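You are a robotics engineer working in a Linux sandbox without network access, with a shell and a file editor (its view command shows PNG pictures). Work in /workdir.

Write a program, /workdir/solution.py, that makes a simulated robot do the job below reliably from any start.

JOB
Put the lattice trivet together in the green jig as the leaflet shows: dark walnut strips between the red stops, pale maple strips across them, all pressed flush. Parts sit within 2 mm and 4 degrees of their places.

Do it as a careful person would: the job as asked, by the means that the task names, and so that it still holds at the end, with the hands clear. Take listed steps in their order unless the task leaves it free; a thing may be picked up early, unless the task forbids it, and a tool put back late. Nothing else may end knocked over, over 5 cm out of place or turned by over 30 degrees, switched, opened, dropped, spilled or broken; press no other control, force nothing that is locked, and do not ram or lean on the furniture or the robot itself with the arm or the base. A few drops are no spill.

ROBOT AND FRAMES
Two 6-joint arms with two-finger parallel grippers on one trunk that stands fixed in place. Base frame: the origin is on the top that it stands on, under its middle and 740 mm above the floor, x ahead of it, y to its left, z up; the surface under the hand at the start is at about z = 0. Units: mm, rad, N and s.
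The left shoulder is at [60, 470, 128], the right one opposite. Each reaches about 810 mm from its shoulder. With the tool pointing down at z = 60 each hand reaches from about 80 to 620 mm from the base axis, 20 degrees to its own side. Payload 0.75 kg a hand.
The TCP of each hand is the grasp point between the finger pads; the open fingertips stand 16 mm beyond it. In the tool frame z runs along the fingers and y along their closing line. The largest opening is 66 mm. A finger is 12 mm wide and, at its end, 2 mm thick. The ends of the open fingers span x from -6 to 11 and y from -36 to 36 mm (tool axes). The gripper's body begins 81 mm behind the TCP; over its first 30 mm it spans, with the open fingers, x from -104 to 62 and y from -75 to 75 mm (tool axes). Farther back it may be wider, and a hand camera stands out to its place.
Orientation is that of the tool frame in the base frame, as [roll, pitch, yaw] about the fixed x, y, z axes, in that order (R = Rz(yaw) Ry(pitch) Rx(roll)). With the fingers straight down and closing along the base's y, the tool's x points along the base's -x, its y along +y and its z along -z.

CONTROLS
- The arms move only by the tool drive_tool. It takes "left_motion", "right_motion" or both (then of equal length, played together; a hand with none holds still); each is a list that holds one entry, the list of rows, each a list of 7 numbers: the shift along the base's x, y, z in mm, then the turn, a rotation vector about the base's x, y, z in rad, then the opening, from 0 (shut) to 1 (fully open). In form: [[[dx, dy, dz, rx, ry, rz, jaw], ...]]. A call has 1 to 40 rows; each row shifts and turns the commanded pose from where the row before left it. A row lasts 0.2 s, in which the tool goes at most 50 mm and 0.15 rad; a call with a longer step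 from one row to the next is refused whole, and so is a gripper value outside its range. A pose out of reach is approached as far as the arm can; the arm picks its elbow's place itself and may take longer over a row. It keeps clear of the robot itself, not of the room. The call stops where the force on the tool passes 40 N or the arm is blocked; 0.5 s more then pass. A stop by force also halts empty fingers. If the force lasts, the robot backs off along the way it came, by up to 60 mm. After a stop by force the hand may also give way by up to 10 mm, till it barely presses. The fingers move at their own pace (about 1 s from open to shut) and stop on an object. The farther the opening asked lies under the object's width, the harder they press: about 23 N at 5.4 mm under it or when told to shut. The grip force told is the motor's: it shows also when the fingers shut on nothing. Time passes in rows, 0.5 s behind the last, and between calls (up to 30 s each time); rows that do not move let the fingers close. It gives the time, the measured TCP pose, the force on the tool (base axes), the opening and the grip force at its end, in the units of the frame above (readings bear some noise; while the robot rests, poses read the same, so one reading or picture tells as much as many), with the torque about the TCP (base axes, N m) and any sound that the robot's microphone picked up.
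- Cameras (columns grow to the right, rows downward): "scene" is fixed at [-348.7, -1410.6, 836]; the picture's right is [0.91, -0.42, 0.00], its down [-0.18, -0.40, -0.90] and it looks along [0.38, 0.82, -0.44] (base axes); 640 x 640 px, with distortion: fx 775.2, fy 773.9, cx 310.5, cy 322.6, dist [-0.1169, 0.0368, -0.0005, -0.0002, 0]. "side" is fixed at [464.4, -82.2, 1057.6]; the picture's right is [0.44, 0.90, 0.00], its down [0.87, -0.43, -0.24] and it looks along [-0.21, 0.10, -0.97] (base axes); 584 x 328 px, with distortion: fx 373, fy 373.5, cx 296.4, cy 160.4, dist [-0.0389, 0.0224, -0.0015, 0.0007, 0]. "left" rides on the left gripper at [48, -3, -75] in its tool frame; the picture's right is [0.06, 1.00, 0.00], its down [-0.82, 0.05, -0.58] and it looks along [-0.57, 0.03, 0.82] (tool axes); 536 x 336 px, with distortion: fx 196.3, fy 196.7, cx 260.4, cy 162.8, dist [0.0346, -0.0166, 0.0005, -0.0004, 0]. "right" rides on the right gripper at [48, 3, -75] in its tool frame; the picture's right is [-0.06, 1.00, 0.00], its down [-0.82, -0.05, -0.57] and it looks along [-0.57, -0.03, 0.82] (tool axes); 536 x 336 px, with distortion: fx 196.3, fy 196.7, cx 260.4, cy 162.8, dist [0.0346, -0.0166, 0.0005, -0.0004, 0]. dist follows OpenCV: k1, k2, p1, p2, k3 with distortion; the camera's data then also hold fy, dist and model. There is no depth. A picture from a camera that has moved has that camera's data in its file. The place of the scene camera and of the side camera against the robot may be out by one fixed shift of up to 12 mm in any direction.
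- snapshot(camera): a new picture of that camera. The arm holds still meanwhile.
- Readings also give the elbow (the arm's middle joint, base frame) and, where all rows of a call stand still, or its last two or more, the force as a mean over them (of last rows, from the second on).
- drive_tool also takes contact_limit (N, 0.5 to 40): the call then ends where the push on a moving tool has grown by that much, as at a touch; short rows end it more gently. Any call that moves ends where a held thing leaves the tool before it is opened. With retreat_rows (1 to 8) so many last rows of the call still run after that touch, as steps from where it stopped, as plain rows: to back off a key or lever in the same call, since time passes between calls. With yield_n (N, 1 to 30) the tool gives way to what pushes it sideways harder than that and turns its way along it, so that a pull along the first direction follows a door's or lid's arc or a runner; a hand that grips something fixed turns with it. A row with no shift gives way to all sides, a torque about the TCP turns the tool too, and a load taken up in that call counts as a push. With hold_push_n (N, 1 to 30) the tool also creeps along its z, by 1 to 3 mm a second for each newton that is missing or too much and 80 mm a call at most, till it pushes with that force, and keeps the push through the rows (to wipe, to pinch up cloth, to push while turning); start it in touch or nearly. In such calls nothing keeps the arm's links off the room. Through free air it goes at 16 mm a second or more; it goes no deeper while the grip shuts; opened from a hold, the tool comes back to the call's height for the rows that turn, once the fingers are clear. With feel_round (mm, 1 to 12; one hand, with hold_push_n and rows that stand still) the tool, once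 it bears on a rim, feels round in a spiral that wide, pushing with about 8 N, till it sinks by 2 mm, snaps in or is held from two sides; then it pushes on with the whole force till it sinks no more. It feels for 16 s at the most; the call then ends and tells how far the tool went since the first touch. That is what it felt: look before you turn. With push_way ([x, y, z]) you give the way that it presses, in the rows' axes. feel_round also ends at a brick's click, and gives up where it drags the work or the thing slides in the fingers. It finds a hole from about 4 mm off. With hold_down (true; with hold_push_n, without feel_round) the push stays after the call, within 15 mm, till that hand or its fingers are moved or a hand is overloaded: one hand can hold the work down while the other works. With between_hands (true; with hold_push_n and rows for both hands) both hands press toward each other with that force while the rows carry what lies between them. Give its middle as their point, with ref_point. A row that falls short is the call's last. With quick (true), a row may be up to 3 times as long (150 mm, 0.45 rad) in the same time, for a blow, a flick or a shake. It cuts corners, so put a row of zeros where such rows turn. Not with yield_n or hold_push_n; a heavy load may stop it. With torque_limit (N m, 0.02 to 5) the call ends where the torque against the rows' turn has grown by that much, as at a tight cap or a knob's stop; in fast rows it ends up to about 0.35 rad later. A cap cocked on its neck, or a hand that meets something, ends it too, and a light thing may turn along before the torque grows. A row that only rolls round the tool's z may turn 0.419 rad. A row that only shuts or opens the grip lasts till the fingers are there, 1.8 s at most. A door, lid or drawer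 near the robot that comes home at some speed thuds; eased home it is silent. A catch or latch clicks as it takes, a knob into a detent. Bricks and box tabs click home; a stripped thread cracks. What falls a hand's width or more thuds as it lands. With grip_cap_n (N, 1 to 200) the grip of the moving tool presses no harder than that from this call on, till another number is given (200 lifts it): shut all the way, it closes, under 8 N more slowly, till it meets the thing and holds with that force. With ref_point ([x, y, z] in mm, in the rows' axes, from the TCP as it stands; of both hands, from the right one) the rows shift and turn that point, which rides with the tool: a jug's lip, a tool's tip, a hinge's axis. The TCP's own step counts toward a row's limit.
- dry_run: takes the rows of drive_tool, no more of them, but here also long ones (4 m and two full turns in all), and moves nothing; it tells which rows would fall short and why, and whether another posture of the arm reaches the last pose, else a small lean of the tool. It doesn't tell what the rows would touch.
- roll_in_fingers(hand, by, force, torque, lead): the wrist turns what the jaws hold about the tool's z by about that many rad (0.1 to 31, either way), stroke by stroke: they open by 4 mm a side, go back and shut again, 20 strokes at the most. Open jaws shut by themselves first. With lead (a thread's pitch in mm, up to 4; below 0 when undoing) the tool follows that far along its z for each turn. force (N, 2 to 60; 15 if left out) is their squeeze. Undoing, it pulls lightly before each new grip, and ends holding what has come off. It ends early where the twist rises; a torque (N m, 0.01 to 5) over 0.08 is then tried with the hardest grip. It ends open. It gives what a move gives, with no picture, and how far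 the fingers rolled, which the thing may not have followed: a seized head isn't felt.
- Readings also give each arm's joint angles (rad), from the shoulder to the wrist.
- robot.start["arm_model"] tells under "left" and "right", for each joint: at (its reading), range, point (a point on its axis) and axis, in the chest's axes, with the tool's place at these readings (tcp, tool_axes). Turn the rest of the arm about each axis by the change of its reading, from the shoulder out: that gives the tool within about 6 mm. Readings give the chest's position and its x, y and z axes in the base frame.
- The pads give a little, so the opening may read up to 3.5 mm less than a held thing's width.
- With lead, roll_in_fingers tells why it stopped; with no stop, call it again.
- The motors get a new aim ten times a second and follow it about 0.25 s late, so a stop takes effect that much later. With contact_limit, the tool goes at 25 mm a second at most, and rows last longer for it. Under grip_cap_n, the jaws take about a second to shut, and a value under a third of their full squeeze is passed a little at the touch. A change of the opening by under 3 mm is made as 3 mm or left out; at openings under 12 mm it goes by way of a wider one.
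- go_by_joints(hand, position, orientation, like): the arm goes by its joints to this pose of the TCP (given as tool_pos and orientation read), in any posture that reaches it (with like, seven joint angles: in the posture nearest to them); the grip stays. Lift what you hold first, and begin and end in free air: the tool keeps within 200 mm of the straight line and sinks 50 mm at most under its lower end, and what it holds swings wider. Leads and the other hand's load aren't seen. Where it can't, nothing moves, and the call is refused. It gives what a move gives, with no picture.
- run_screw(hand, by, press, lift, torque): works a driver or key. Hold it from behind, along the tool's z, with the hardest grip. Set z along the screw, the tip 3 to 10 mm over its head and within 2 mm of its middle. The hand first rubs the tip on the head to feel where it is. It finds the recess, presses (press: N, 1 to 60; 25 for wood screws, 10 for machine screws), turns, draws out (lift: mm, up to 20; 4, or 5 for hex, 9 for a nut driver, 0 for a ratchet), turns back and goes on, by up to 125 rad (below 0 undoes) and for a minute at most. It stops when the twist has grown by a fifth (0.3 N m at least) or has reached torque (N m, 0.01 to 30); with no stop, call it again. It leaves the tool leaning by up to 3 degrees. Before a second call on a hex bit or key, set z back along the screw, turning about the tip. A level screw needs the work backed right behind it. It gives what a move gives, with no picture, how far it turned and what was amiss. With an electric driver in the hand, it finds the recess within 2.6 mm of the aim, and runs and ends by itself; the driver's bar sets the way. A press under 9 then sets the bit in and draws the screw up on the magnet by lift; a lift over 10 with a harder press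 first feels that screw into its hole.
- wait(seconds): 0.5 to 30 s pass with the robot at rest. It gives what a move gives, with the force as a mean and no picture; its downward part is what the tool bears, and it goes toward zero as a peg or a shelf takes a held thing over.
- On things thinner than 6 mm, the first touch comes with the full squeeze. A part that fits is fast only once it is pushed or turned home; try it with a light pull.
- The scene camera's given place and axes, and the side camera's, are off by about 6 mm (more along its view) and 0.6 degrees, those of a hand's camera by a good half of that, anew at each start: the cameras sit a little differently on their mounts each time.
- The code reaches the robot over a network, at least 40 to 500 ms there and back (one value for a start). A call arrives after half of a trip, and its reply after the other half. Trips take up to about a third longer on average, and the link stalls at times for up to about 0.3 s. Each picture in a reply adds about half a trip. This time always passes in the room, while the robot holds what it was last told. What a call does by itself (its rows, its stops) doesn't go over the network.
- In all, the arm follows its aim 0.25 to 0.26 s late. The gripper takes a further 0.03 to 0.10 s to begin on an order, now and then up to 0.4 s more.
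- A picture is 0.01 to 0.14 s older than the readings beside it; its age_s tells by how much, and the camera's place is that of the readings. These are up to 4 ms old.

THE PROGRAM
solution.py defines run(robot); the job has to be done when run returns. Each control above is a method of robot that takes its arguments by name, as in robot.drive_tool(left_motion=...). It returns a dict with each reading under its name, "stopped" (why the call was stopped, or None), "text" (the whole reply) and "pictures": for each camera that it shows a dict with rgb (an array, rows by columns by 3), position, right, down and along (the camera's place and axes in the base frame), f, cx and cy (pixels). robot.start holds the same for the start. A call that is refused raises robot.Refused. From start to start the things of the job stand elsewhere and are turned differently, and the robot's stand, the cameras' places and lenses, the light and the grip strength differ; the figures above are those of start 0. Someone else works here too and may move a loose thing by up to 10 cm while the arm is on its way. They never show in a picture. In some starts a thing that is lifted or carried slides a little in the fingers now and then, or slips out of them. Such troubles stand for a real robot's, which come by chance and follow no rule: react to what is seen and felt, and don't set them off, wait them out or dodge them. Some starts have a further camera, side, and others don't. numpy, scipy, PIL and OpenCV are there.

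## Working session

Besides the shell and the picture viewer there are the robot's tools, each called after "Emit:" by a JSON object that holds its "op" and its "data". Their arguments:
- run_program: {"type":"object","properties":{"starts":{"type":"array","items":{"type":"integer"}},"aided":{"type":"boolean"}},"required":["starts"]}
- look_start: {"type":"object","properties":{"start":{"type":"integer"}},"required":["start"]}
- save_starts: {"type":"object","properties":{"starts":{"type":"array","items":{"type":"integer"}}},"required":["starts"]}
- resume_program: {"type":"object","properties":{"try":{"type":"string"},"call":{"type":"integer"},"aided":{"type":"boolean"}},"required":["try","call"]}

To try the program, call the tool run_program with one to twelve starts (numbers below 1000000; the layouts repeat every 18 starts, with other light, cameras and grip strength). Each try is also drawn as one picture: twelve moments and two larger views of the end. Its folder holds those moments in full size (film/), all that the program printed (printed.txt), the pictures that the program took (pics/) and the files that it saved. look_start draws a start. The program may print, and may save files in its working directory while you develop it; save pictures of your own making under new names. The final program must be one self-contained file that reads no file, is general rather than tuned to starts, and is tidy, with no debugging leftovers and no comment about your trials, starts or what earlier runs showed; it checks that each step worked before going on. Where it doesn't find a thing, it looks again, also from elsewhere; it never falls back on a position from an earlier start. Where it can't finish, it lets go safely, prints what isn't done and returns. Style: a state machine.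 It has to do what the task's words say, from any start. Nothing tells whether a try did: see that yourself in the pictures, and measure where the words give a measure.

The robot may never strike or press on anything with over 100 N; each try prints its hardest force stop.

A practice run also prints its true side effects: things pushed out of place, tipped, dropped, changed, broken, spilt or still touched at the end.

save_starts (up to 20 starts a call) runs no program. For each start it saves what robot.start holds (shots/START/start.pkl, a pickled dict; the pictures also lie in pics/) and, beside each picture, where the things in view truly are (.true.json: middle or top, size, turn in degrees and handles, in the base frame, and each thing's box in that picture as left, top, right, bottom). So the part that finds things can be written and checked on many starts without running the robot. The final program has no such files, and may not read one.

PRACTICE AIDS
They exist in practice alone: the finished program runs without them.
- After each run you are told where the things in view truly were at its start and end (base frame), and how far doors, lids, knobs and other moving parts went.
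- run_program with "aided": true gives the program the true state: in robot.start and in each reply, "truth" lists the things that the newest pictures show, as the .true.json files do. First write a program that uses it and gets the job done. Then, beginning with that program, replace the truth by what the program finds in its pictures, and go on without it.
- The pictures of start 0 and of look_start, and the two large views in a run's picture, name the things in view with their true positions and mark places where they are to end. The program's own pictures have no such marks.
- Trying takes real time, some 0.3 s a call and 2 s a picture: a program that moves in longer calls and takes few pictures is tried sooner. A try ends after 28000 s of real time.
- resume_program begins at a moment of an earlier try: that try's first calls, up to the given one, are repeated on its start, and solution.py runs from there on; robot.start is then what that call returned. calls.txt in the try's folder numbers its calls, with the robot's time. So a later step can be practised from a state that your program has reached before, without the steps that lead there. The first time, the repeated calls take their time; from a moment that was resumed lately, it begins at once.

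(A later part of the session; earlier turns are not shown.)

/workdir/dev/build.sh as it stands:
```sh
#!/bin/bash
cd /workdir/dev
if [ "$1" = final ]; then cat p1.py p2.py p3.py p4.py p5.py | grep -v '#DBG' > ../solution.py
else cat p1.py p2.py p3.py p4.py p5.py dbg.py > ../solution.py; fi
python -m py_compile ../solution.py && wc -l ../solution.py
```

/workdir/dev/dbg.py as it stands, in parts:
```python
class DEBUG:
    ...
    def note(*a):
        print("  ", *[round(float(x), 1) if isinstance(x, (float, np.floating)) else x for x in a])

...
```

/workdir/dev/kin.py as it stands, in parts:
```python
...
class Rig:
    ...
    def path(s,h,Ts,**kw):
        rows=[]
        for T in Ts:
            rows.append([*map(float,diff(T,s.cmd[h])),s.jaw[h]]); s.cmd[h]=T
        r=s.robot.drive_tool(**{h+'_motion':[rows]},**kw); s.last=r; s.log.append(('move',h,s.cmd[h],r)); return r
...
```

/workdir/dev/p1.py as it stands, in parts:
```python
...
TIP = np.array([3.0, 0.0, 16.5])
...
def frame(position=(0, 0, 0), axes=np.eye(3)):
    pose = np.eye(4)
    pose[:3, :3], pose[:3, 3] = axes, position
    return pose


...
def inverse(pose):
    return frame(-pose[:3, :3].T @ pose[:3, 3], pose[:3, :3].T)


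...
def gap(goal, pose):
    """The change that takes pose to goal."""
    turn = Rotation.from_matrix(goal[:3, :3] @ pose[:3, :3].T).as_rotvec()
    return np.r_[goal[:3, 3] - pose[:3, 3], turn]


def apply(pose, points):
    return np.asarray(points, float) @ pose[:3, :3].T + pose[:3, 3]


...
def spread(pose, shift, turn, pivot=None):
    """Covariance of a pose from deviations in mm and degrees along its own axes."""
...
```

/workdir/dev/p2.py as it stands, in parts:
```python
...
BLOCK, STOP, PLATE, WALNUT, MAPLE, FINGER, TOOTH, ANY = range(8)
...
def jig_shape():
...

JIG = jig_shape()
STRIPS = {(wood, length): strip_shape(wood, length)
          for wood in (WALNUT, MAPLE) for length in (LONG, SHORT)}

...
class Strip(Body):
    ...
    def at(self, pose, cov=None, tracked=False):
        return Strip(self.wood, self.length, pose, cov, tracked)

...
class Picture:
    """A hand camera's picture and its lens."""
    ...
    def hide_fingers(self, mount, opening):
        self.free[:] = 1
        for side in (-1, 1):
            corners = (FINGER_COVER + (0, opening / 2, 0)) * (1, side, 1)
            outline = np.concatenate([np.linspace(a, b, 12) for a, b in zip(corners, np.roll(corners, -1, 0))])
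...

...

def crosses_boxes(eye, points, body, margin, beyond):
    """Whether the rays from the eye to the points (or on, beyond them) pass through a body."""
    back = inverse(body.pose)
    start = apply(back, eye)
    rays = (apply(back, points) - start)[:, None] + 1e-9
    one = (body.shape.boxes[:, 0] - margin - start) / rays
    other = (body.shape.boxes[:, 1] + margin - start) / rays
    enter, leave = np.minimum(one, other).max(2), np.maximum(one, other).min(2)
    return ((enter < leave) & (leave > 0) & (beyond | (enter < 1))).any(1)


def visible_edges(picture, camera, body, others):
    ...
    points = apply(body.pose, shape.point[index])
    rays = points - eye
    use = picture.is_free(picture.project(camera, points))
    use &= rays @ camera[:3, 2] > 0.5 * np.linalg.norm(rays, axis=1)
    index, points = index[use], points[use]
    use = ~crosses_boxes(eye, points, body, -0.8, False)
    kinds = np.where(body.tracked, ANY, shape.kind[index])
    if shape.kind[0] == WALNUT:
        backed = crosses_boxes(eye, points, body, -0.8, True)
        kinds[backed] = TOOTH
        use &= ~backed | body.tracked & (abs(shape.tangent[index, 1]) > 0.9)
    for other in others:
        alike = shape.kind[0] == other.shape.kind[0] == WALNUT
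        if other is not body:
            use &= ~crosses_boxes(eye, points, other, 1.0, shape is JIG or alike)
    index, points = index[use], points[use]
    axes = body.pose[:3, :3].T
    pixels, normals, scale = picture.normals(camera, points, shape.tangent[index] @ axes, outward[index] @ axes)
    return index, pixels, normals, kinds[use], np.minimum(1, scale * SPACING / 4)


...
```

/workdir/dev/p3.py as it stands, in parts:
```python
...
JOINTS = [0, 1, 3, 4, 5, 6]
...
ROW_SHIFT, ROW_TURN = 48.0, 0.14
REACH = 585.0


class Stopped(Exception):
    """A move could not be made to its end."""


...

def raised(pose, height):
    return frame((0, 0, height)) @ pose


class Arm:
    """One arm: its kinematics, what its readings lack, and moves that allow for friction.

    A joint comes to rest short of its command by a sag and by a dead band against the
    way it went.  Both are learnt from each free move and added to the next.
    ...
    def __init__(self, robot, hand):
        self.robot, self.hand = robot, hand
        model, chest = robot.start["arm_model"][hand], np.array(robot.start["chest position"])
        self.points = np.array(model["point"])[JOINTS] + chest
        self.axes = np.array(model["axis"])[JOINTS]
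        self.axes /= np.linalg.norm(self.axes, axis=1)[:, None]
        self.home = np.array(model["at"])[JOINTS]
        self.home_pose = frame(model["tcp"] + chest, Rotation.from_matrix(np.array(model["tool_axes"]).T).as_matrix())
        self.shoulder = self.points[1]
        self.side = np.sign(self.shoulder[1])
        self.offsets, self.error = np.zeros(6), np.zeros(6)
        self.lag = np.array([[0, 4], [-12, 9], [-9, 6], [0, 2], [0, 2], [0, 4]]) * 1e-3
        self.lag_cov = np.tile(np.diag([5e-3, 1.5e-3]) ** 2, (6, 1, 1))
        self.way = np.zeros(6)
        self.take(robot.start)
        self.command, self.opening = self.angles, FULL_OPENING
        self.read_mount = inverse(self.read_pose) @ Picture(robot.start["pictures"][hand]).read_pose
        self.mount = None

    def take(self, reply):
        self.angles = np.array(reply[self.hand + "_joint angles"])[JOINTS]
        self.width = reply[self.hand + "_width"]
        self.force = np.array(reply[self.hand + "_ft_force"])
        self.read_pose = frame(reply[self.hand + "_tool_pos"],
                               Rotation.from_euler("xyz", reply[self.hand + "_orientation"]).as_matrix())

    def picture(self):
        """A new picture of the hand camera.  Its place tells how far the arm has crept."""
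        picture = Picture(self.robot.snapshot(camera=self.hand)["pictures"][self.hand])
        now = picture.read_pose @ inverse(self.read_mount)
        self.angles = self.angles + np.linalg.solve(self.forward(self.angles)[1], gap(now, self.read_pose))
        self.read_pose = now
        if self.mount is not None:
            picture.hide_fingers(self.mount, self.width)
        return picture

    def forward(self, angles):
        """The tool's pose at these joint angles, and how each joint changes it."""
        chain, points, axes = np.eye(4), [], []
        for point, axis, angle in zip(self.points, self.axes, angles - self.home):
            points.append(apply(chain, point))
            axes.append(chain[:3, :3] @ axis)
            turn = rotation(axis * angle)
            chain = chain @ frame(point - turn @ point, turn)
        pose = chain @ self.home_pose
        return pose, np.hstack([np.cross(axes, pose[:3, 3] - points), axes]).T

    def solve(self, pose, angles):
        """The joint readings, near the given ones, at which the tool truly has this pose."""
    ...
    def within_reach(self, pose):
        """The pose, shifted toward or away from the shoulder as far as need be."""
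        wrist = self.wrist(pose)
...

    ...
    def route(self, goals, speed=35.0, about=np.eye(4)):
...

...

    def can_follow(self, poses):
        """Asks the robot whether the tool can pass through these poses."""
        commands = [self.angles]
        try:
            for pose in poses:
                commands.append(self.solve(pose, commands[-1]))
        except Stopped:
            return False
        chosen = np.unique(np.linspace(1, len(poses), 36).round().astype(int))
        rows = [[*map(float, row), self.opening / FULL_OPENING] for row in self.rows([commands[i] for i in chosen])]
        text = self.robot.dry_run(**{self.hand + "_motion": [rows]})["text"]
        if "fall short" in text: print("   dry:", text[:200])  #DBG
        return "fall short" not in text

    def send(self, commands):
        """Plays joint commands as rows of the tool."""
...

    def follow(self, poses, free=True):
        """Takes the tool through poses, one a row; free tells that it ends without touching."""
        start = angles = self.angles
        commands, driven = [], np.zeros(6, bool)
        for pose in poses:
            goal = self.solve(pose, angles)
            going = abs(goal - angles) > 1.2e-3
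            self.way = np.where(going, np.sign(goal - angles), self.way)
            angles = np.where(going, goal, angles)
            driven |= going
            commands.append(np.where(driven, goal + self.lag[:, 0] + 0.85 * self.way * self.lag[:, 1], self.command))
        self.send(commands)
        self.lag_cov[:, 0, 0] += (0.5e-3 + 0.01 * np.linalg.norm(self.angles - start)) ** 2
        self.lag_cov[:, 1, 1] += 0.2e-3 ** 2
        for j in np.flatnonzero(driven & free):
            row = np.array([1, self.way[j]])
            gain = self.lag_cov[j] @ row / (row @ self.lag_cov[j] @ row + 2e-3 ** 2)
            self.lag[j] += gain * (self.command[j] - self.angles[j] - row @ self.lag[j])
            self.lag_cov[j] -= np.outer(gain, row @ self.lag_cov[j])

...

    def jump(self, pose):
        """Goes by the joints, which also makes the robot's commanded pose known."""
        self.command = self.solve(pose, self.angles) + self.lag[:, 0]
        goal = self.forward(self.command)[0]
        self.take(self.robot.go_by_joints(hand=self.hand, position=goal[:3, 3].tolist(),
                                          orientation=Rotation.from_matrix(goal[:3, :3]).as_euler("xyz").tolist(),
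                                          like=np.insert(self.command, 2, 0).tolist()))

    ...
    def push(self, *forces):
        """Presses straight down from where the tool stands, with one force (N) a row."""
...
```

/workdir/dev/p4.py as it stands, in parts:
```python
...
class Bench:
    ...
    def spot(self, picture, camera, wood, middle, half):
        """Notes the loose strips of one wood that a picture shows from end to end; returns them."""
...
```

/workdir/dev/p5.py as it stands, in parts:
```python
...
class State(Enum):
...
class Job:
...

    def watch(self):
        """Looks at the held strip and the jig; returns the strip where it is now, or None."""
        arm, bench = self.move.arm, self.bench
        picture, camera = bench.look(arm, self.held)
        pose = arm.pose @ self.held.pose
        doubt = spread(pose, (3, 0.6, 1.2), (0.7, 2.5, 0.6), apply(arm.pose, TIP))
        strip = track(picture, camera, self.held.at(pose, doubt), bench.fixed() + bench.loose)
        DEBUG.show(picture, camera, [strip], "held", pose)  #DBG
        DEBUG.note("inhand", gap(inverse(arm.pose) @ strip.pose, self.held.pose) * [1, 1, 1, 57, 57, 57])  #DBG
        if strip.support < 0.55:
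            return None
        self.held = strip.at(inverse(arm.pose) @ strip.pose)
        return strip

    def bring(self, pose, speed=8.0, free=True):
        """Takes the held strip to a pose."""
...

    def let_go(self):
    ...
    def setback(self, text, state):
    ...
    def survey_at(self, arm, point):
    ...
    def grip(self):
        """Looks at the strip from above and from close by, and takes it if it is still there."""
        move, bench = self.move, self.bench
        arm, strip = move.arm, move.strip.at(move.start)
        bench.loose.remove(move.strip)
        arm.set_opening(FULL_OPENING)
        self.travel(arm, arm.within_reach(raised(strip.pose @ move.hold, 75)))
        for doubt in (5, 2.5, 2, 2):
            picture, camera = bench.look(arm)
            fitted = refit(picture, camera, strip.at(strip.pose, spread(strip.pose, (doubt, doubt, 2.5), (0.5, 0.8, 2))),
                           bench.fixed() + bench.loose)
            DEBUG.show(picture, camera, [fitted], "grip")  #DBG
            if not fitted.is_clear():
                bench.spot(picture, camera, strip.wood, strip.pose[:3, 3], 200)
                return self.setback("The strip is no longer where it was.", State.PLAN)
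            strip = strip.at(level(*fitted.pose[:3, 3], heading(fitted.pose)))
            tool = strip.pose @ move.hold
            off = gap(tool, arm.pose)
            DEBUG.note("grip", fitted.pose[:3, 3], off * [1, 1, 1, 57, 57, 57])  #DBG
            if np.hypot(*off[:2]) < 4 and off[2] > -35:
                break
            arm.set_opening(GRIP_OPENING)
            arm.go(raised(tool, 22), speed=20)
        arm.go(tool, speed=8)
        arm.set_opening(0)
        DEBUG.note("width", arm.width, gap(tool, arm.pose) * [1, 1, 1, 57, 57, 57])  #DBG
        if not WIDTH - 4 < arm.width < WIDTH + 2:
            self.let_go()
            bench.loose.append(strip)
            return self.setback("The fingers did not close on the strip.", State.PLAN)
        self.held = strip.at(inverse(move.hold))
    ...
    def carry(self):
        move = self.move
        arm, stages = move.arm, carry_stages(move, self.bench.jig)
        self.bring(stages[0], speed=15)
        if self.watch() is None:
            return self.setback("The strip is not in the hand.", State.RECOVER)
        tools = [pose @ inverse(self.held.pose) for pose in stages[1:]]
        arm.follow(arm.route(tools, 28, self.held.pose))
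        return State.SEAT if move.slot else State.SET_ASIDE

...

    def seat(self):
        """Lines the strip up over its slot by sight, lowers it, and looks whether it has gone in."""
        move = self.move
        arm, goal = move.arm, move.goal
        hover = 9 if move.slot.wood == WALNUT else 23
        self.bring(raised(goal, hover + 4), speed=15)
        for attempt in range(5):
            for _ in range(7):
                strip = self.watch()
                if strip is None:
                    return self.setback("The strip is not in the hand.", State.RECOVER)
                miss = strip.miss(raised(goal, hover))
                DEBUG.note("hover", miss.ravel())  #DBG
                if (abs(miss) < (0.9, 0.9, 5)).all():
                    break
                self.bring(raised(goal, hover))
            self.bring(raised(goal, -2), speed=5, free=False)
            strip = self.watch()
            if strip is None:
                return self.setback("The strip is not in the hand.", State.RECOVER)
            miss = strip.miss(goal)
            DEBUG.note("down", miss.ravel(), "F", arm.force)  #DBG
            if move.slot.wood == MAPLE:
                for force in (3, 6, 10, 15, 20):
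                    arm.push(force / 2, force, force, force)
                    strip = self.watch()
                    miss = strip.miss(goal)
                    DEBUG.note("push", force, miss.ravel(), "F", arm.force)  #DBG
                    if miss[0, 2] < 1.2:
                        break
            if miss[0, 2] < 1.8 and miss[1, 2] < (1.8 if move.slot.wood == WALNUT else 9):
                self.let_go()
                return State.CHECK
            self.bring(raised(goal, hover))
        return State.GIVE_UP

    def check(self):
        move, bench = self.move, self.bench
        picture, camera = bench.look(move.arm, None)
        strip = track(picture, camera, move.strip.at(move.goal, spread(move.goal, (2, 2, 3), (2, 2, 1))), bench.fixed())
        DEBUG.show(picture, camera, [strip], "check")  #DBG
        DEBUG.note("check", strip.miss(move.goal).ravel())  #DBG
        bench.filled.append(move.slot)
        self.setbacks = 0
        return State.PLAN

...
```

```bash
cd /workdir/dev && python - <<'EOF'
s=open('p3.py').read()
s=s.replace('''        self.lag = np.array([[0, 4], [-12, 9], [-9, 6], [0, 2], [0, 2], [0, 4]]) * 1e-3
        self.lag_cov = np.tile(np.diag([5e-3, 1.5e-3]) ** 2, (6, 1, 1))
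''','''        self.sag, self.band = np.array([[0, -14, -10, 0, 0, 0], [5, 9, 6, 2, 2, 4]]) * 1e-3
        self.lag_cov = np.diag((LAG_DRIFT / 2) ** 2)
''')
s=s.replace('''REACH = 585.0
''','''REACH = 585.0
# How much each joint's sag and dead band may change over a move of one radian,
# and how far the tool strays from its aim in any one call.
LAG_DRIFT = np.array([1, 12, 12, 3, 4, 1, 4, 4, 3, 1.5, 1.5, 2]) * 1e-3
SCATTER = np.array([0.7, 0.7, 0.9, 2e-3, 2e-3, 2.5e-3])
''')
a=s.index('    def take('); b=s.index('    def forward(')
s=s[:a]+'''    def take(self, reply):
        self.angles = np.array(reply[self.hand + "_joint angles"])[JOINTS]
        self.width = reply[self.hand + "_width"]
        self.force = np.array(reply[self.hand + "_ft_force"])
        self.refine(frame(reply[self.hand + "_tool_pos"],
                          Rotation.from_euler("xyz", reply[self.hand + "_orientation"]).as_matrix()))

    def refine(self, read_pose):
        """Makes the joint angles agree with a reading of the tool's pose, which is finer than theirs."""
        self.read_pose = read_pose
        pose, slopes = self.forward(self.angles)
        self.angles = self.angles + np.linalg.solve(slopes, gap(read_pose, pose))

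    def picture(self):
        """A new picture of the hand camera.  Its place tells how far the arm has crept."""
        picture = Picture(self.robot.snapshot(camera=self.hand)["pictures"][self.hand])
        self.refine(picture.read_pose @ inverse(self.read_mount))
        if self.mount is not None:
            picture.hide_fingers(self.mount, self.width)
        return picture

'''+s[b:]
a=s.index('    def can_follow('); b=s.index('        chosen = ')
s=s[:a]+'''    def path(self, poses):
        """The joint angles at each of a row of poses."""
        return list(itertools.accumulate(poses, lambda last, pose: self.solve(pose, last), initial=self.angles))[1:]

    def can_follow(self, poses):
        """Asks the robot whether the tool can pass through these poses."""
        try:
            commands = self.path(poses)
        except Stopped:
            return False
'''+s[b:]
s=s.replace("np.linspace(1, len(poses), 36)","np.linspace(0, len(poses) - 1, 36)")
a=s.index('    def follow('); b=s.index('    def jump(')
s=s[:a]+'''    def follow(self, path, free=True):
        """Takes the joints along a path, one step a row; free tells that it ends without touching."""
        angles, way, commands = self.angles, np.zeros(6), []
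        for goal in path:
            going = abs(goal - angles) > 1.2e-3
            way, angles = np.where(going, np.sign(goal - angles), way), np.where(going, goal, angles)
            commands.append(np.where(way, goal, angles) + self.sag + way * self.band)
        self.lag_cov += np.diag((LAG_DRIFT * (0.03 + np.linalg.norm(angles - self.angles))) ** 2)
        self.send(commands)
        if free and way.any():
            self.learn(way)

    def learn(self, way):
        """Updates sag and dead band from where the joints that moved have come to rest."""
        used = np.flatnonzero(way)
        rows = np.hstack([np.eye(6), np.diag(way)])[used]
        noise = (np.linalg.inv(self.forward(self.angles)[1]) * SCATTER)[used]
        gain = self.lag_cov @ rows.T @ np.linalg.inv(rows @ self.lag_cov @ rows.T + noise @ noise.T)
        change = gain @ (self.command - self.angles - self.sag - way * self.band)[used]
        self.sag, self.band = self.sag + change[:6], np.maximum(self.band + change[6:], 0)
        self.lag_cov -= gain @ rows @ self.lag_cov

    def go(self, *goals, speed=35.0, free=True, about=np.eye(4)):
        self.follow(self.path(self.route(goals, speed, about)), free)

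    def approach(self, pose):
        """Comes down to a pose with a run-up of every joint, so that friction acts alike each time."""
        goal = self.solve(pose, self.angles)
        down = goal - self.solve(raised(pose, 8), goal)
        run_up = np.where(down < -5e-4, -1, 1) * np.maximum(abs(down), 8e-3)
        self.follow([(self.angles + goal - run_up) / 2] + [goal - run_up * share for share in (1, 1, 0.7, 0.35, 0.1, 0)])

'''+s[b:]
s=s.replace("self.lag[:, 0]","self.sag").replace("        self.way = np.zeros(6)\n","")
s=s.replace('''        self.send([self.angles + self.sag + force * yielding for force in forces])''','''        self.send([self.angles + self.sag + force * yielding for force in forces])''')
open('p3.py','w').write(s)

s=open('p2.py').read()
s=s.replace('''def crosses_boxes(eye, points, body, margin, beyond):
    """Whether the rays from the eye to the points (or on, beyond them) pass through a body."""
''','''def crosses_boxes(eye, points, body, margin, beyond, parts=slice(None)):
    """Whether the rays from the eye to the points (or on, beyond them) pass through parts of a body."""
''')
s=s.replace("body.shape.boxes[:, 0] - margin","body.shape.boxes[parts, 0] - margin").replace("body.shape.boxes[:, 1] + margin","body.shape.boxes[parts, 1] + margin")
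s=s.replace('''            use &= ~crosses_boxes(eye, points, other, 1.0, shape is JIG or alike)
''','''            use &= ~crosses_boxes(eye, points, other, 1.0, shape is JIG or alike)
        if body.tracked and other.shape is JIG:
            use &= ~crosses_boxes(eye, points, other, 2.5, True, STOPS)
''')
s=s.replace('''JIG = jig_shape()
''','''JIG = jig_shape()
STOPS = slice(-10, None)
''')
s=s.replace('''        backed = crosses_boxes(eye, points, body, -0.8, True)
        kinds[backed] = TOOTH
''','''        backed = crosses_boxes(eye, points, body, -0.8, True)
        offsets = points - eye
        kinds[backed & (np.hypot(*offsets[:, :2].T) > -offsets[:, 2])] = TOOTH
''')
open('p2.py','w').write(s)

s=open('p5.py').read()
s=s.replace('''        arm.follow(arm.route(tools, 28, self.held.pose))''','''        arm.go(*tools, speed=28, about=self.held.pose)''')
s=s.replace('''    def watch(self):
        """Looks at the held strip and the jig; returns the strip where it is now, or None."""''','''    def watch(self, shift=(3, 0.6, 1.2), turn=(0.7, 2.5, 0.6)):
        """Looks at the held strip and the jig; returns the strip where it is now, or None."""''')
s=s.replace("spread(pose, (3, 0.6, 1.2), (0.7, 2.5, 0.6), apply(arm.pose, TIP))","spread(pose, shift, turn, apply(arm.pose, TIP))")
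a=s.index('    def seat('); b=s.index('    def check(')
s=s[:a]+'''    def seat(self):
        """Lines the strip up over its slot by sight, lowers it, and looks whether it has gone in."""
        move = self.move
        arm, goal = move.arm, move.goal
        hover, levels = (10, [0]) if move.slot.wood == WALNUT else (24, [14, 5])
        for attempt in range(6):
            self.bring(raised(goal, hover + 5) @ frame((6, 0, 0)), speed=15)
            if self.watch() is None:
                return self.setback("The strip is not in the hand.", State.RECOVER)
            for _ in range(6):
                arm.approach(raised(goal, hover) @ inverse(self.held.pose))
                miss = self.held.at(arm.pose @ self.held.pose).miss(raised(goal, hover))
                DEBUG.note("hover", miss.ravel(), arm.sag * 1000, arm.band * 1000)  #DBG
                if (abs(miss) < (0.7, 0.7, 2)).all():
                    break
            for height in levels:
                self.bring(raised(goal, height), speed=6, free=False)
                miss = self.held.at(arm.pose @ self.held.pose).miss(goal)
                DEBUG.note("level", height, miss.ravel(), "F", arm.force)  #DBG
                if miss[0, 2] > height + 1.5 or height < 6:
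                    arm.push(5, 10, 10)
                    miss = self.held.at(arm.pose @ self.held.pose).miss(goal)
                    DEBUG.note("pushed", miss.ravel(), "F", arm.force)  #DBG
                if miss[0, 2] > height + 2.5:
                    break
            strip = self.watch((0.2, 0.1, 0.2), (0.1, 1.5, 0.1))
            if strip is None:
                return self.setback("The strip is not in the hand.", State.RECOVER)
            miss = strip.miss(goal)
            DEBUG.note("down", miss.ravel(), "F", arm.force)  #DBG
            if move.slot.wood == MAPLE and 1.2 < miss[0, 2] < 7.5:
                for force in (15, 20, 25):
                    arm.push(force / 2, force, force, force)
                    strip = self.watch((0.2, 0.1, 1), (0.1, 1.5, 0.1))
                    miss = strip.miss(goal)
                    DEBUG.note("push", force, miss.ravel(), "F", arm.force)  #DBG
                    if miss[0, 2] < 1.2:
                        break
            if (miss[:, 2] < (1.8 if move.slot.wood == WALNUT else 7.5)).all():
                self.let_go()
                return State.CHECK
            self.bring(raised(arm.pose @ self.held.pose, hover - miss[:, 2].min()), speed=10)
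        return State.GIVE_UP

'''+s[b:]
open('p5.py','w').write(s)
EOF
./build.sh
```

```text
1343 ../solution.py
```

Emit:
{"op": "run_program", "data": {"starts": [20,29], "aided": true}}

```text
start 20: the program ran to its end; ended at 290 s after 152 calls; force stops 0; side effects: none; picture: runs/012_start20/film.png
truly, at the start (base frame, mm): long walnut strip middle [188.0, 138.0, 9.0], turned 10.0 degrees; long walnut strip middle [276.0, 240.0, 9.0], turned -5.0 degrees; long walnut strip middle [226.0, 282.0, 9.0], turned -1.0 degrees; short walnut strip middle [212.0, 198.0, 9.0], turned 1.0 degrees; short walnut strip middle [304.0, 324.0, 9.0], turned 11.0 degrees; long maple strip middle [143.0, -183.0, 9.0], turned -10.0 degrees; long maple strip middle [267.0, -279.0, 9.0], turned 0.0 degrees; long maple strip middle [208.0, -340.0, 9.0], turned 0.0 degrees; short maple strip middle [175.0, -237.0, 9.0], turned -6.0 degrees; short maple strip middle [340.0, -470.0, 9.0], turned -120.0 degrees; leaflet middle [517.0, 42.0, 133.0], turned -86.0 degrees; buffing cloth middle [290.0, 515.0, 21.0], its own corners [[301.0, 512.0, 1.0], [313.0, 589.0, 1.0], [217.0, 529.0, 1.0], [255.0, 395.0, 10.0]], 19% lying open
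truly, at the end (base frame, mm): long walnut strip middle [313.0, -20.0, 21.0], turned -90.0 degrees; long walnut strip middle [271.0, -20.0, 21.0], turned -90.0 degrees; long walnut strip middle [229.0, -20.0, 21.0], turned -90.0 degrees; short walnut strip middle [212.0, 198.0, 9.0], turned 1.0 degrees; short walnut strip middle [187.0, -20.0, 21.0], turned -90.0 degrees; long maple strip middle [143.0, -183.0, 9.0], turned -10.0 degrees; long maple strip middle [267.0, -279.0, 9.0], turned 0.0 degrees; long maple strip middle [208.0, -340.0, 9.0], turned 0.0 degrees; short maple strip middle [175.0, -237.0, 9.0], turned -6.0 degrees; short maple strip middle [340.0, -470.0, 9.0], turned -120.0 degrees; buffing cloth middle [290.0, 515.0, 21.0], its own corners [[301.0, 512.0, 1.0], [313.0, 589.0, 1.0], [217.0, 529.0, 1.0], [255.0, 395.0, 10.0]], 19% lying open; leaflet middle [517.0, 42.0, 133.0], turned -86.0 degrees; tread board middle [146.0, -736.0, 9.0], turned -1.0 degrees
 [-0.5  0.4  0.8 -0.5  0.4  1.5] F [ 0.9 -0.2  1.9]
   pushed [-0.7  0.3 -0.3 -0.7  0.3  0.4] F [-1.3  3.7  5.3]
      look 38 left jig 114 0.94 err [0. 0. 0. 0. 0. 0.]
       held walnut 124.0 [187.1 -21.7  20. ] -89.8 sup 0.86 78 [0, 1] truth 124.0 [187.0, -20.0, 21.0] -90.0 tilt 0 [12.0, 30.0]
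   inhand [ 0.1 -0.1  0.4 -0.   0.6 -0. ]
   down [-0.  -0.8 -0.9 -0.  -0.9 -1. ] F [-1.3  3.7  5.3]
== CHECK t=264.9 pic=38
      look 39 left jig 270 0.83 err [ 0.9  0.4  0.3  0.2 -0.2  0. ]
       check walnut 124.0 [188.5 -21.7  20.1] -89.7 sup 0.94 113 [0, 1] truth 124.0 [187.0, -20.0, 21.0] -90.0 tilt 0 [12.0, 30.0]
   check [-0.1  0.5 -0.9 -0.1  0.7 -0.9]
== PLAN t=264.9 pic=39
   move left 2.5 short walnut strip in row +2 [213.  196.5   6.8] 1.8 [355.9 -21.   21. ] -89.8 [-23.8   0.   15.5]
== GRIP t=264.9 pic=39
      look 40 left jig 123 0.99 err [-1.  -0.  -0.5  0.4  0.1  0.4]
       grip walnut 124.0 [210.9 196.9   9.5] 2.0 sup 0.93 104 [0, 1] truth 124.0 [212.0, 198.0, 9.0] 1.0 tilt 0 [0.0, 18.0]
The strip is no longer where it was.
== PLAN t=273.2 pic=40
== SURVEY t=273.2 pic=40
A strip is missing; searching the bench.
      look 41 left jig 378 0.98 err [-1.6  1.2 -1.5 -0.4 -0.1  0.1]
       spot walnut 124.0 [212.5 197.1   7.8] 1.7 sup 0.99 132 [1, 1] truth 124.0 [212.0, 198.0, 9.0] 1.0 tilt 0 [0.0, 18.0]
== PLAN t=276.8 pic=41
   move left 2.5 short walnut strip in row +2 [212.5 197.1   7.8] 1.7 [355.9 -21.   21. ] -89.8 [-23.8   0.   15.5]
== GRIP t=276.8 pic=41
      look 42 left jig 123 0.97 err [-1.1 -0.  -0.7  0.4 -0.   0.4]
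       grip walnut 124.0 [212.5 196.8   8.4] 1.9 sup 0.93 104 [0, 1] truth 124.0 [212.0, 198.0, 9.0] 1.0 tilt 0 [0.0, 18.0]
The strip is no longer where it was.
== PLAN t=281.0 pic=42
== SURVEY t=281.0 pic=42
A strip is missing; searching the bench.
      look 43 left jig 381 0.98 err [-1.2  1.3 -1.5 -0.4 -0.1  0. ]
       spot walnut 124.0 [212.7 197.2   7.8] 1.7 sup 1.0 132 [1, 1] truth 124.0 [212.0, 198.0, 9.0] 1.0 tilt 0 [0.0, 18.0]
== PLAN t=284.6 pic=43
   move left 2.5 short walnut strip in row +2 [212.7 197.2   7.8] 1.7 [355.9 -21.   21. ] -89.8 [-23.8   0.   15.5]
== GRIP t=284.6 pic=43
      look 44 left jig 115 0.96 err [0. 0. 0. 0. 0. 0.]
       grip walnut 124.0 [211.3 195.8  10.4] 1.6 sup 0.91 101 [0, 1] truth 124.0 [212.0, 198.0, 9.0] 1.0 tilt 0 [0.0, 18.0]
The strip is no longer where it was.
== PLAN t=288.9 pic=44
== SURVEY t=288.9 pic=44
A strip is missing; searching the bench.
== GIVE_UP t=288.9 pic=44

start 29: the program ran to its end; ended at 177 s after 104 calls; force stops 0; side effects: none; picture: runs/012_start29/film.png
truly, at the start (base frame, mm): long walnut strip middle [298.0, 96.0, 9.0], turned -173.0 degrees; long walnut strip middle [286.0, 191.0, 9.0], turned 178.0 degrees; long walnut strip middle [363.0, 234.0, 9.0], turned 177.0 degrees; short walnut strip middle [296.0, 146.0, 9.0], turned 4.0 degrees; short walnut strip middle [391.0, 315.0, 9.0], turned 17.0 degrees; long maple strip middle [321.0, -236.0, 9.0], turned 0.0 degrees; long maple strip middle [212.0, -336.0, 9.0], turned 1.0 degrees; long maple strip middle [267.0, -405.0, 9.0], turned -17.0 degrees; short maple strip middle [228.0, -277.0, 9.0], turned 5.0 degrees; short maple strip middle [408.0, -511.0, 9.0], turned 152.0 degrees; leaflet middle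 [567.0, -61.0, 133.0], turned -89.0 degrees; buffing cloth middle [340.0, 465.0, 21.0], its own corners [[351.0, 462.0, 1.0], [363.0, 539.0, 1.0], [267.0, 479.0, 1.0], [305.0, 345.0, 10.0]], 19% lying open
truly, at the end (base frame, mm): long walnut strip middle [321.0, -70.0, 21.0], turned 90.0 degrees; long walnut strip middle [279.0, -70.0, 21.0], turned 90.0 degrees; long walnut strip middle [271.0, 203.0, 9.0], turned 177.0 degrees; short walnut strip middle [296.0, 146.0, 9.0], turned 4.0 degrees; short walnut strip middle [391.0, 315.0, 9.0], turned 17.0 degrees; long maple strip middle [321.0, -236.0, 9.0], turned 0.0 degrees; long maple strip middle [212.0, -336.0, 9.0], turned 1.0 degrees; long maple strip middle [267.0, -405.0, 9.0], turned -17.0 degrees; short maple strip middle [228.0, -277.0, 9.0], turned 5.0 degrees; short maple strip middle [408.0, -511.0, 9.0], turned 152.0 degrees; buffing cloth middle [340.0, 465.0, 21.0], its own corners [[351.0, 462.0, 1.0], [363.0, 539.0, 1.0], [267.0, 479.0, 1.0], [305.0, 345.0, 10.0]], 19% lying open; tread board middle [196.0, -786.0, 9.0], turned -1.0 degrees; leaflet middle [567.0, -61.0, 133.0], turned -89.0 degrees
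9 left jig 120 0.99 err [0. 0. 0. 0. 0. 0.]
       grip walnut 208.0 [275.4 199.1   8.8] -2.7 sup 0.89 176 [0, 1] truth 208.0 [271.0, 203.0, 9.0] 177.0 tilt 0 [0.0, 18.0]
       spot walnut 208.0 [291.6 198.4   7.6] -2.7 sup 0.87 198 [1, 1] truth 208.0 [271.0, 203.0, 9.0] 177.0 tilt 0 [0.0, 18.0]
The strip is no longer where it was.
== PLAN t=164.9 pic=29
   move left 2.6 long walnut strip in row +1 [291.6 198.4   7.6] -2.7 [364.6 -74.5  21. ] -90.3 [-65.8   0.   15.5]
== GRIP t=164.9 pic=29
      look 30 left jig 73 1.0 err [0. 0. 0. 0. 0. 0.]
       grip walnut 208.0 [276.6 198.9   8.4] -2.6 sup 0.9 169 [0, 1] truth 208.0 [271.0, 203.0, 9.0] 177.0 tilt 0 [0.0, 18.0]
       spot walnut 124.0 [294.  198.2  13.1] -2.6 sup 0.84 126 [1, 1] truth 208.0 [271.0, 203.0, 9.0] 177.0 tilt 0 [0.0, 18.0]
The strip is no longer where it was.
== PLAN t=167.3 pic=30
== SURVEY t=167.3 pic=30
A strip is missing; searching the bench.
      look 31 left jig 411 0.98 err [ 0.8  2.5 -2.1 -0.1  0.   0.1]
       spot walnut 208.0 [274.6 199.2   7.4] -2.7 sup 1.0 197 [1, 1] truth 208.0 [271.0, 203.0, 9.0] 177.0 tilt 0 [0.0, 18.0]
       spot walnut 124.0 [299.2 142.    7.9] 4.1 sup 1.0 132 [1, 1] truth 124.0 [296.0, 146.0, 9.0] 4.0 tilt 0 [0.0, 18.0]
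== PLAN t=170.6 pic=31
   move left 2.6 long walnut strip in row +1 [274.6 199.2   7.4] -2.7 [364.6 -74.5  21. ] -90.3 [-65.8   0.   15.5]
== GRIP t=170.6 pic=31
      look 32 left jig 111 0.98 err [0. 0. 0. 0. 0. 0.]
       grip walnut 208.0 [275.7 199.    9.2] -2.6 sup 0.92 180 [0, 1] truth 208.0 [271.0, 203.0, 9.0] 177.0 tilt 0 [0.0, 18.0]
       spot walnut 208.0 [292.2 198.2   7.4] -2.6 sup 0.84 198 [1, 1] truth 208.0 [271.0, 203.0, 9.0] 177.0 tilt 0 [0.0, 18.0]
       spot walnut 124.0 [299.4 141.6   9.5] 4.1 sup 0.99 108 [1, 1] truth 124.0 [296.0, 146.0, 9.0] 4.0 tilt 0 [0.0, 18.0]
The strip is no longer where it was.
== PLAN t=174.2 pic=32
   move left 2.6 long walnut strip in row +1 [292.2 198.2   7.4] -2.6 [364.6 -74.5  21. ] -90.3 [-65.8   0.   15.5]
== GRIP t=174.2 pic=32
      look 33 left jig 81 0.99 err [0. 0. 0. 0. 0. 0.]
       grip walnut 208.0 [279.2 198.9   6.9] -2.5 sup 0.93 169 [0, 1] truth 208.0 [271.0, 203.0, 9.0] 177.0 tilt 0 [0.0, 18.0]
       spot walnut 124.0 [291.1 142.9  13.6] 5.1 sup 0.75 107 [1, 1] truth 124.0 [296.0, 146.0, 9.0] 4.0 tilt 0 [0.0, 18.0]
The strip is no longer where it was.
== PLAN t=176.6 pic=33
== SURVEY t=176.6 pic=33
A strip is missing; searching the bench.
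== GIVE_UP t=176.6 pic=33
```

```bash
cd /workdir; grep -hE "hover|down|level|pushed|check \[|== SEAT" runs/012_start20/printed.txt runs/012_start29/printed.txt | cut -c1-130; python - <<'EOF'
import cv2,numpy as np,glob
fs=['runs/012_start20/v040grip.jpg','runs/012_start20/v044grip.jpg','runs/012_start29/v030grip.jpg','runs/012_start29/v032grip.jpg']
ims=[cv2.imread(f)[:,300:800] for f in fs]
cv2.imwrite('tmp/a.png',np.hstack(ims))
EOF
```

```text
== SEAT t=81.3 pic=15
   hover [-3.1 -0.7 -3.9 -3.1 -0.2 -7. ] [  0.6 -17.9 -10.3  -1.6   1.1  -0.6] [4.6 5.3 6.  4.5 2.9 6.6]
   hover [ 1.3  0.9 -0.3  1.3  0.8  0.4] [  0.7 -18.6  -8.8  -1.7   1.3  -0.3] [4.7 5.2 6.5 4.5 2.6 6.8]
   hover [ 0.4 -0.5 -1.4  0.4 -0.2 -1.6] [  0.6 -19.4  -8.6  -1.9   1.4  -0.5] [4.6 5.1 6.4 4.4 2.4 6.7]
   level 0 [1.1 0.9 2.9 1.1 0.7 4. ] F [ 1.2 -0.3  2.6]
   pushed [-0.1 -0.4  0.4 -0.1 -0.6  0. ] F [-0.9  0.4  3.5]
   down [ 0.4 -0.4 -0.4  0.4  0.2  3.2] F [-0.9  0.4  3.5]
   hover [ 0.8  0.5  2.7  0.8 -0.1  2.8] [  0.7 -23.   -9.1   2.2   2.1  -0.2] [ 4.8 11.   8.5  1.1  4.1  7. ]
   hover [1.1 0.8 1.6 1.1 0.6 2.1] [  0.7 -22.4  -8.    2.3   1.9  -0.2] [ 4.8 10.9  9.1  1.2  4.3  7.1]
   hover [ 0.5  0.1 -0.6  0.5 -0.1 -0.3] [  0.6 -22.4  -7.8   2.6   2.3  -0.3] [ 4.6 10.9  9.   1.4  4.   7.1]
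   level 0 [ 0.6 -0.2  1.6  0.6 -0.5  2.3] F [ 0.3 -0.5  3.7]
   pushed [-0.2 -0.1  0.2 -0.2  0.   1.1] F [ 2.9 -4.4  4.9]
   down [-0.6 -0.2 -0.4 -0.6 -0.1  1.7] F [ 2.9 -4.4  4.9]
   check [-0.6 -0.1  0.5 -0.6 -0.9 -1.2]
== SEAT t=140.0 pic=23
   hover [-0.   1.1 -0.3 -0.   0.4  0. ] [  1.2 -17.4  -9.2   2.6  -1.   -0.4] [4.4 8.1 8.  2.6 0.9 9.3]
   hover [-1.  -0.4 -1.5 -1.  -0.1 -1.3] [  1.3 -17.3 -11.    1.7   0.2  -0.2] [4.7 8.1 7.4 1.9 0.6 9.3]
   hover [1.2 0.1 0.4 1.2 0.4 1.6] [  1.3 -16.7 -10.7   1.6   1.   -0.3] [4.7 8.1 7.9 1.8 0.5 9.1]
   hover [ 0.3  0.4  0.5  0.3  1.2 -0.2] [  1.2 -17.2  -9.8   2.    0.1  -0.9] [4.8 8.1 8.  2.2 0.6 8.5]
   hover [ 1.2 -0.7  0.3  1.2  0.4  1.1] [  1.1 -17.1  -9.1   1.4   0.2  -1.1] [4.9 8.1 8.2 1.7 0.6 8.1]
   hover [ 0.1 -0.1 -1.4  0.1 -0.2 -1.2] [  1.2 -17.7  -9.3   1.1   0.4  -0.9] [5.  8.  8.2 1.5 0.5 8.3]
   level 0 [ 0.1 -0.3  0.8  0.1  0.4  1. ] F [ 0.1 -0.5  4.1]
   pushed [-0.  -0.7 -0.6 -0.   0.  -0.4] F [ 1.3 -1.2  7.4]
   down [ 0.5 -0.1 -0.5  0.5  0.4 -0.1] F [ 1.3 -1.2  7.4]
   check [ 0.3 -0.1 -0.4  0.3 -0.  -0.6]
== SEAT t=196.4 pic=30
   hover [ 1.2 -0.3  0.8  1.1  1.1  1.7] [  0.4 -21.1 -10.3  -2.7   1.8  -0. ] [ 4.8  9.7 10.9  3.2  2.5  8.4]
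   hover [-0.2  0.3 -0.4 -0.2  0.3 -1.8] [ -0.  -22.2  -9.5  -1.1   0.8  -0.7] [ 4.9  9.6 10.7  3.6  2.8  8.6]
   level 0 [ 0.5  0.1  0.5  0.5 -1.7  0.6] F [ 2.4 -2.9  5.4]
   pushed [-0.4 -0.5 -0.1 -0.4 -1.8 -1.1] F [-2.7  6.2  4.6]
   down [-0.2 -0.4 -0.3 -0.2 -1.1 -0.5] F [-2.7  6.2  4.6]
   check [-1.3 -0.4  1.1 -1.3 -0.6 -0.8]
== SEAT t=239.0 pic=36
   hover [-0.5 -0.1 -3.5 -0.5  0.1 -4.3] [ -0.1 -23.6  -7.    1.5  -2.4   0.8] [7.7 7.3 6.5 3.2 0.7 7.5]
   hover [ 1.2 -0.2  1.9  1.2 -0.   2.4] [ -0.2 -22.8  -5.9   1.9  -2.7   0.3] [7.4 7.3 7.5 3.5 0.8 7.1]
   hover [ 1.  -0.7  1.7  1.  -0.4  2.2] [ -0.2 -22.2  -5.    1.4  -3.    0.1] [7.3 7.4 7.9 3.  0.9 6.9]
   hover [-0.4 -1.1 -0.  -0.4 -0.9  0. ] [ -0.2 -21.9  -5.6   0.7  -2.9   0.2] [7.3 7.4 7.7 2.4 1.  7. ]
   hover [-1.   0.3 -1.4 -1.   0.4 -1.3] [ -0.2 -21.8  -6.9   0.8  -2.    0.2] [7.4 7.5 7.6 2.5 0.8 6.9]
   hover [-0.1  1.1 -0.  -0.1  1.2  0.3] [ -0.1 -21.4  -7.    0.8  -1.6   0.3] [7.7 7.5 7.6 2.6 0.7 6.9]
   level 0 [-0.5  0.4  0.8 -0.5  0.4  1.5] F [ 0.9 -0.2  1.9]
   pushed [-0.7  0.3 -0.3 -0.7  0.3  0.4] F [-1.3  3.7  5.3]
   down [-0.  -0.8 -0.9 -0.  -0.9 -1. ] F [-1.3  3.7  5.3]
   check [-0.1  0.5 -0.9 -0.1  0.7 -0.9]
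== SEAT t=78.8 pic=16
   hover [-1.5 -0.6 -1.9 -1.5 -2.1 -2.9] [  0.5 -18.4  -9.8  -0.6  -5.4   1.9] [3.9 8.1 5.7 2.6 0.1 7.4]
   hover [0.9 1.  0.7 0.9 0.7 1.1] [  0.4 -18.4  -8.7  -0.   -5.3   1.9] [3.9 8.  6.5 2.8 0.1 7.3]
   hover [-1.   1.  -2.  -1.   1.6 -2.2] [  0.5 -18.8  -9.9   0.4  -4.1   1.8] [4.3 8.  6.3 2.9 0.  7.5]
   hover [0.4 0.8 0.1 0.4 1.3 0.1] [  0.5 -19.   -9.3   0.6  -4.2   1.7] [4.5 8.  6.4 3.  0.  7.8]
   hover [0.7 0.5 0.2 0.7 0.6 0.2] [  0.4 -19.2  -8.7   0.9  -4.3   1.6] [4.6 7.9 6.5 3.  0.  8. ]
   level 0 [0.8 0.5 1.8 0.8 0.  2.2] F [ 0.7 -0.4  3.5]
   pushed [ 0.2  0.7 -0.6  0.2  0.4 -0.4] F [-1.  -0.2  2.8]
   down [-0.4 -0.2 -0.4 -0.4 -0.7 -0.4] F [-1.  -0.2  2.8]
   check [-1.4 -0.3  0.4 -1.4 -0.4  0.1]
== SEAT t=137.7 pic=25
   hover [ 0.6 -1.5 -0.5  0.6 -3.3 -0.4] [  2.1 -20.2 -11.   -2.7  -2.8   4.5] [ 3.9 10.7  8.4  3.6  1.8  4.8]
   hover [-1.3  0.6 -0.9 -1.3  1.5 -2.3] [  2.  -21.  -11.3  -1.2  -3.2   3.9] [ 4.6 10.6  8.1  4.1  2.   6.1]
   hover [ 1.3 -0.6 -0.5  1.3 -0.1 -0.8] [  1.4 -21.4 -10.6  -0.1  -3.    3. ] [ 4.4 10.6  7.9  4.3  1.5  6.5]
   hover [-0.4  0.1 -0.4 -0.4  0.  -0.5] [  1.4 -21.3 -11.1   0.2  -2.7   3. ] [ 4.5 10.6  7.8  4.4  1.4  6.5]
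   level 0 [0.6 0.3 1.3 0.6 0.6 1.6] F [ 0.8 -1.1  1.4]
   pushed [0.4 0.4 0.3 0.4 0.7 0.6] F [-0.8 -0.6  2.4]
   down [-0.3 -0.4  0.3 -0.3 -0.1  0.2] F [-0.8 -0.6  2.4]
   check [-0.6 -0.4 -0.5 -0.6 -0.1 -0.8]
```

View /workdir/tmp/a.png

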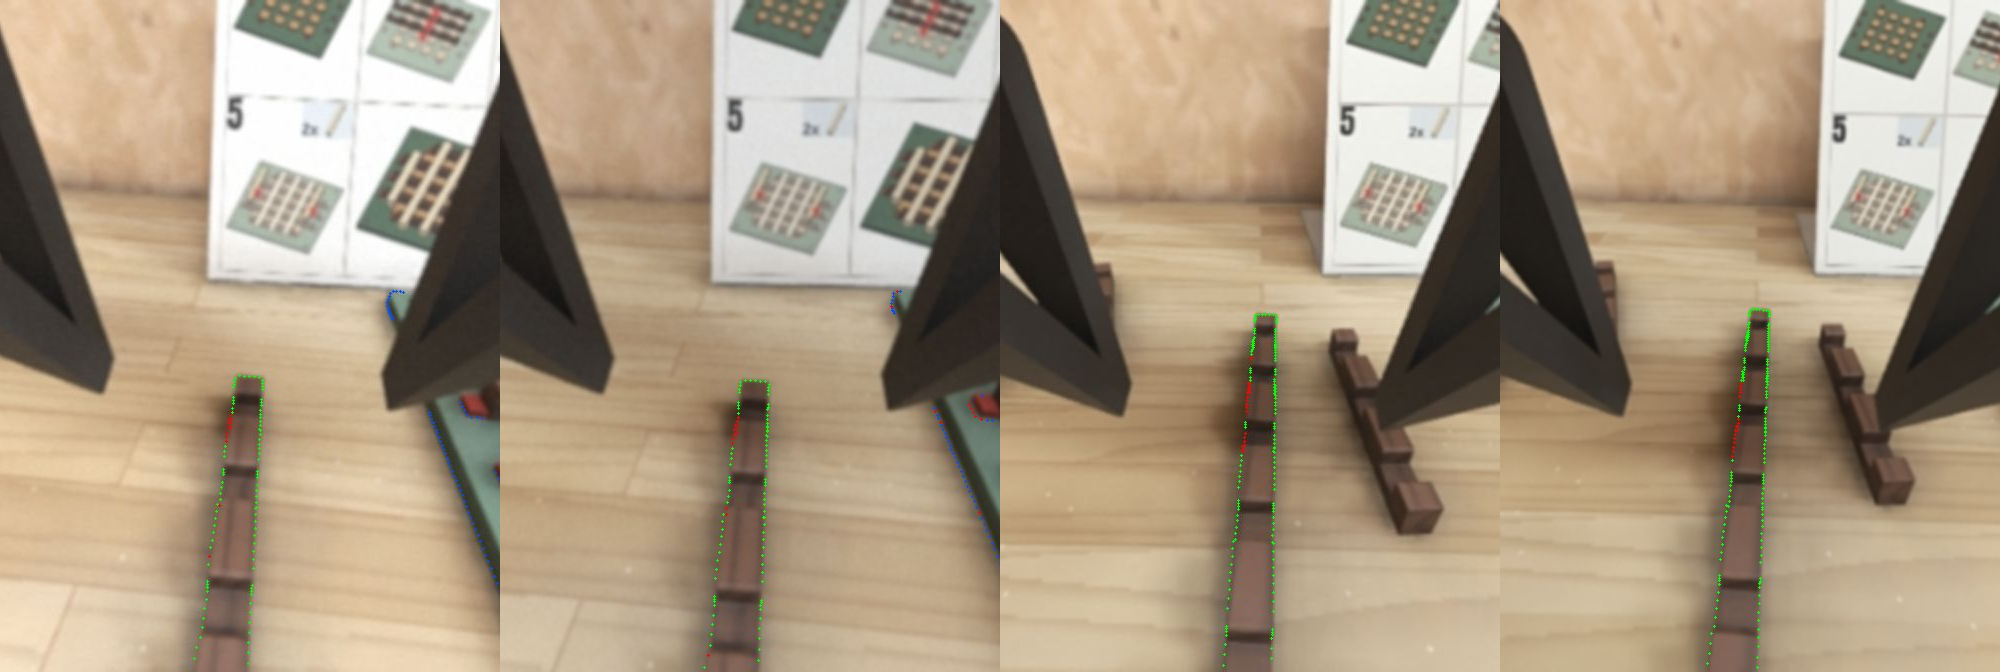

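```bash
cd /workdir/dev && python - <<'EOF'
s=open('p3.py').read()
s=s.replace('''        self.send([self.angles + self.sag + force * yielding for force in forces])''','''        friction = self.band * np.clip(yielding / 2e-4, -1, 1)
        self.send([self.angles + self.sag + force * yielding + (force > 0) * friction for force in forces])''')
s=s.replace('''def raised(pose, height):
    return frame((0, 0, height)) @ pose
''','''def raised(pose, height):
    return frame((0, 0, height)) @ pose


def drawn_back(tool, distance, sideways=0.0):
    """A pose of the tool, moved back along its fingers and toward its camera's side."""
    return tool @ frame((sideways, 0, -distance))
''')
open('p3.py','w').write(s)
s=open('p5.py').read()
s=s.replace("arm.within_reach(raised(strip.pose @ move.hold, 75))","arm.within_reach(drawn_back(strip.pose @ move.hold, 80, 20))")
s=s.replace("arm.go(raised(tool, 22), speed=20)","arm.go(drawn_back(tool, 24), speed=20)")
s=s.replace('''                bench.spot(picture, camera, strip.wood, strip.pose[:3, 3], 200)
''','''                self.survey_at(arm, strip.pose[:3, 3])
''')
s=s.replace("if np.hypot(*off[:2]) < 4 and off[2] > -35:","if (abs(off[:3] @ tool[:3, :3]) < (4, 4, 35)).all():")
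s=s.replace("arm.push(5, 10, 10)","arm.push(4, 8, 8)")
s=s.replace("for force in (15, 20, 25):","for force in (12, 16, 20, 25):")
open('p5.py','w').write(s)
EOF
./build.sh
```

```text
1349 ../solution.py
```

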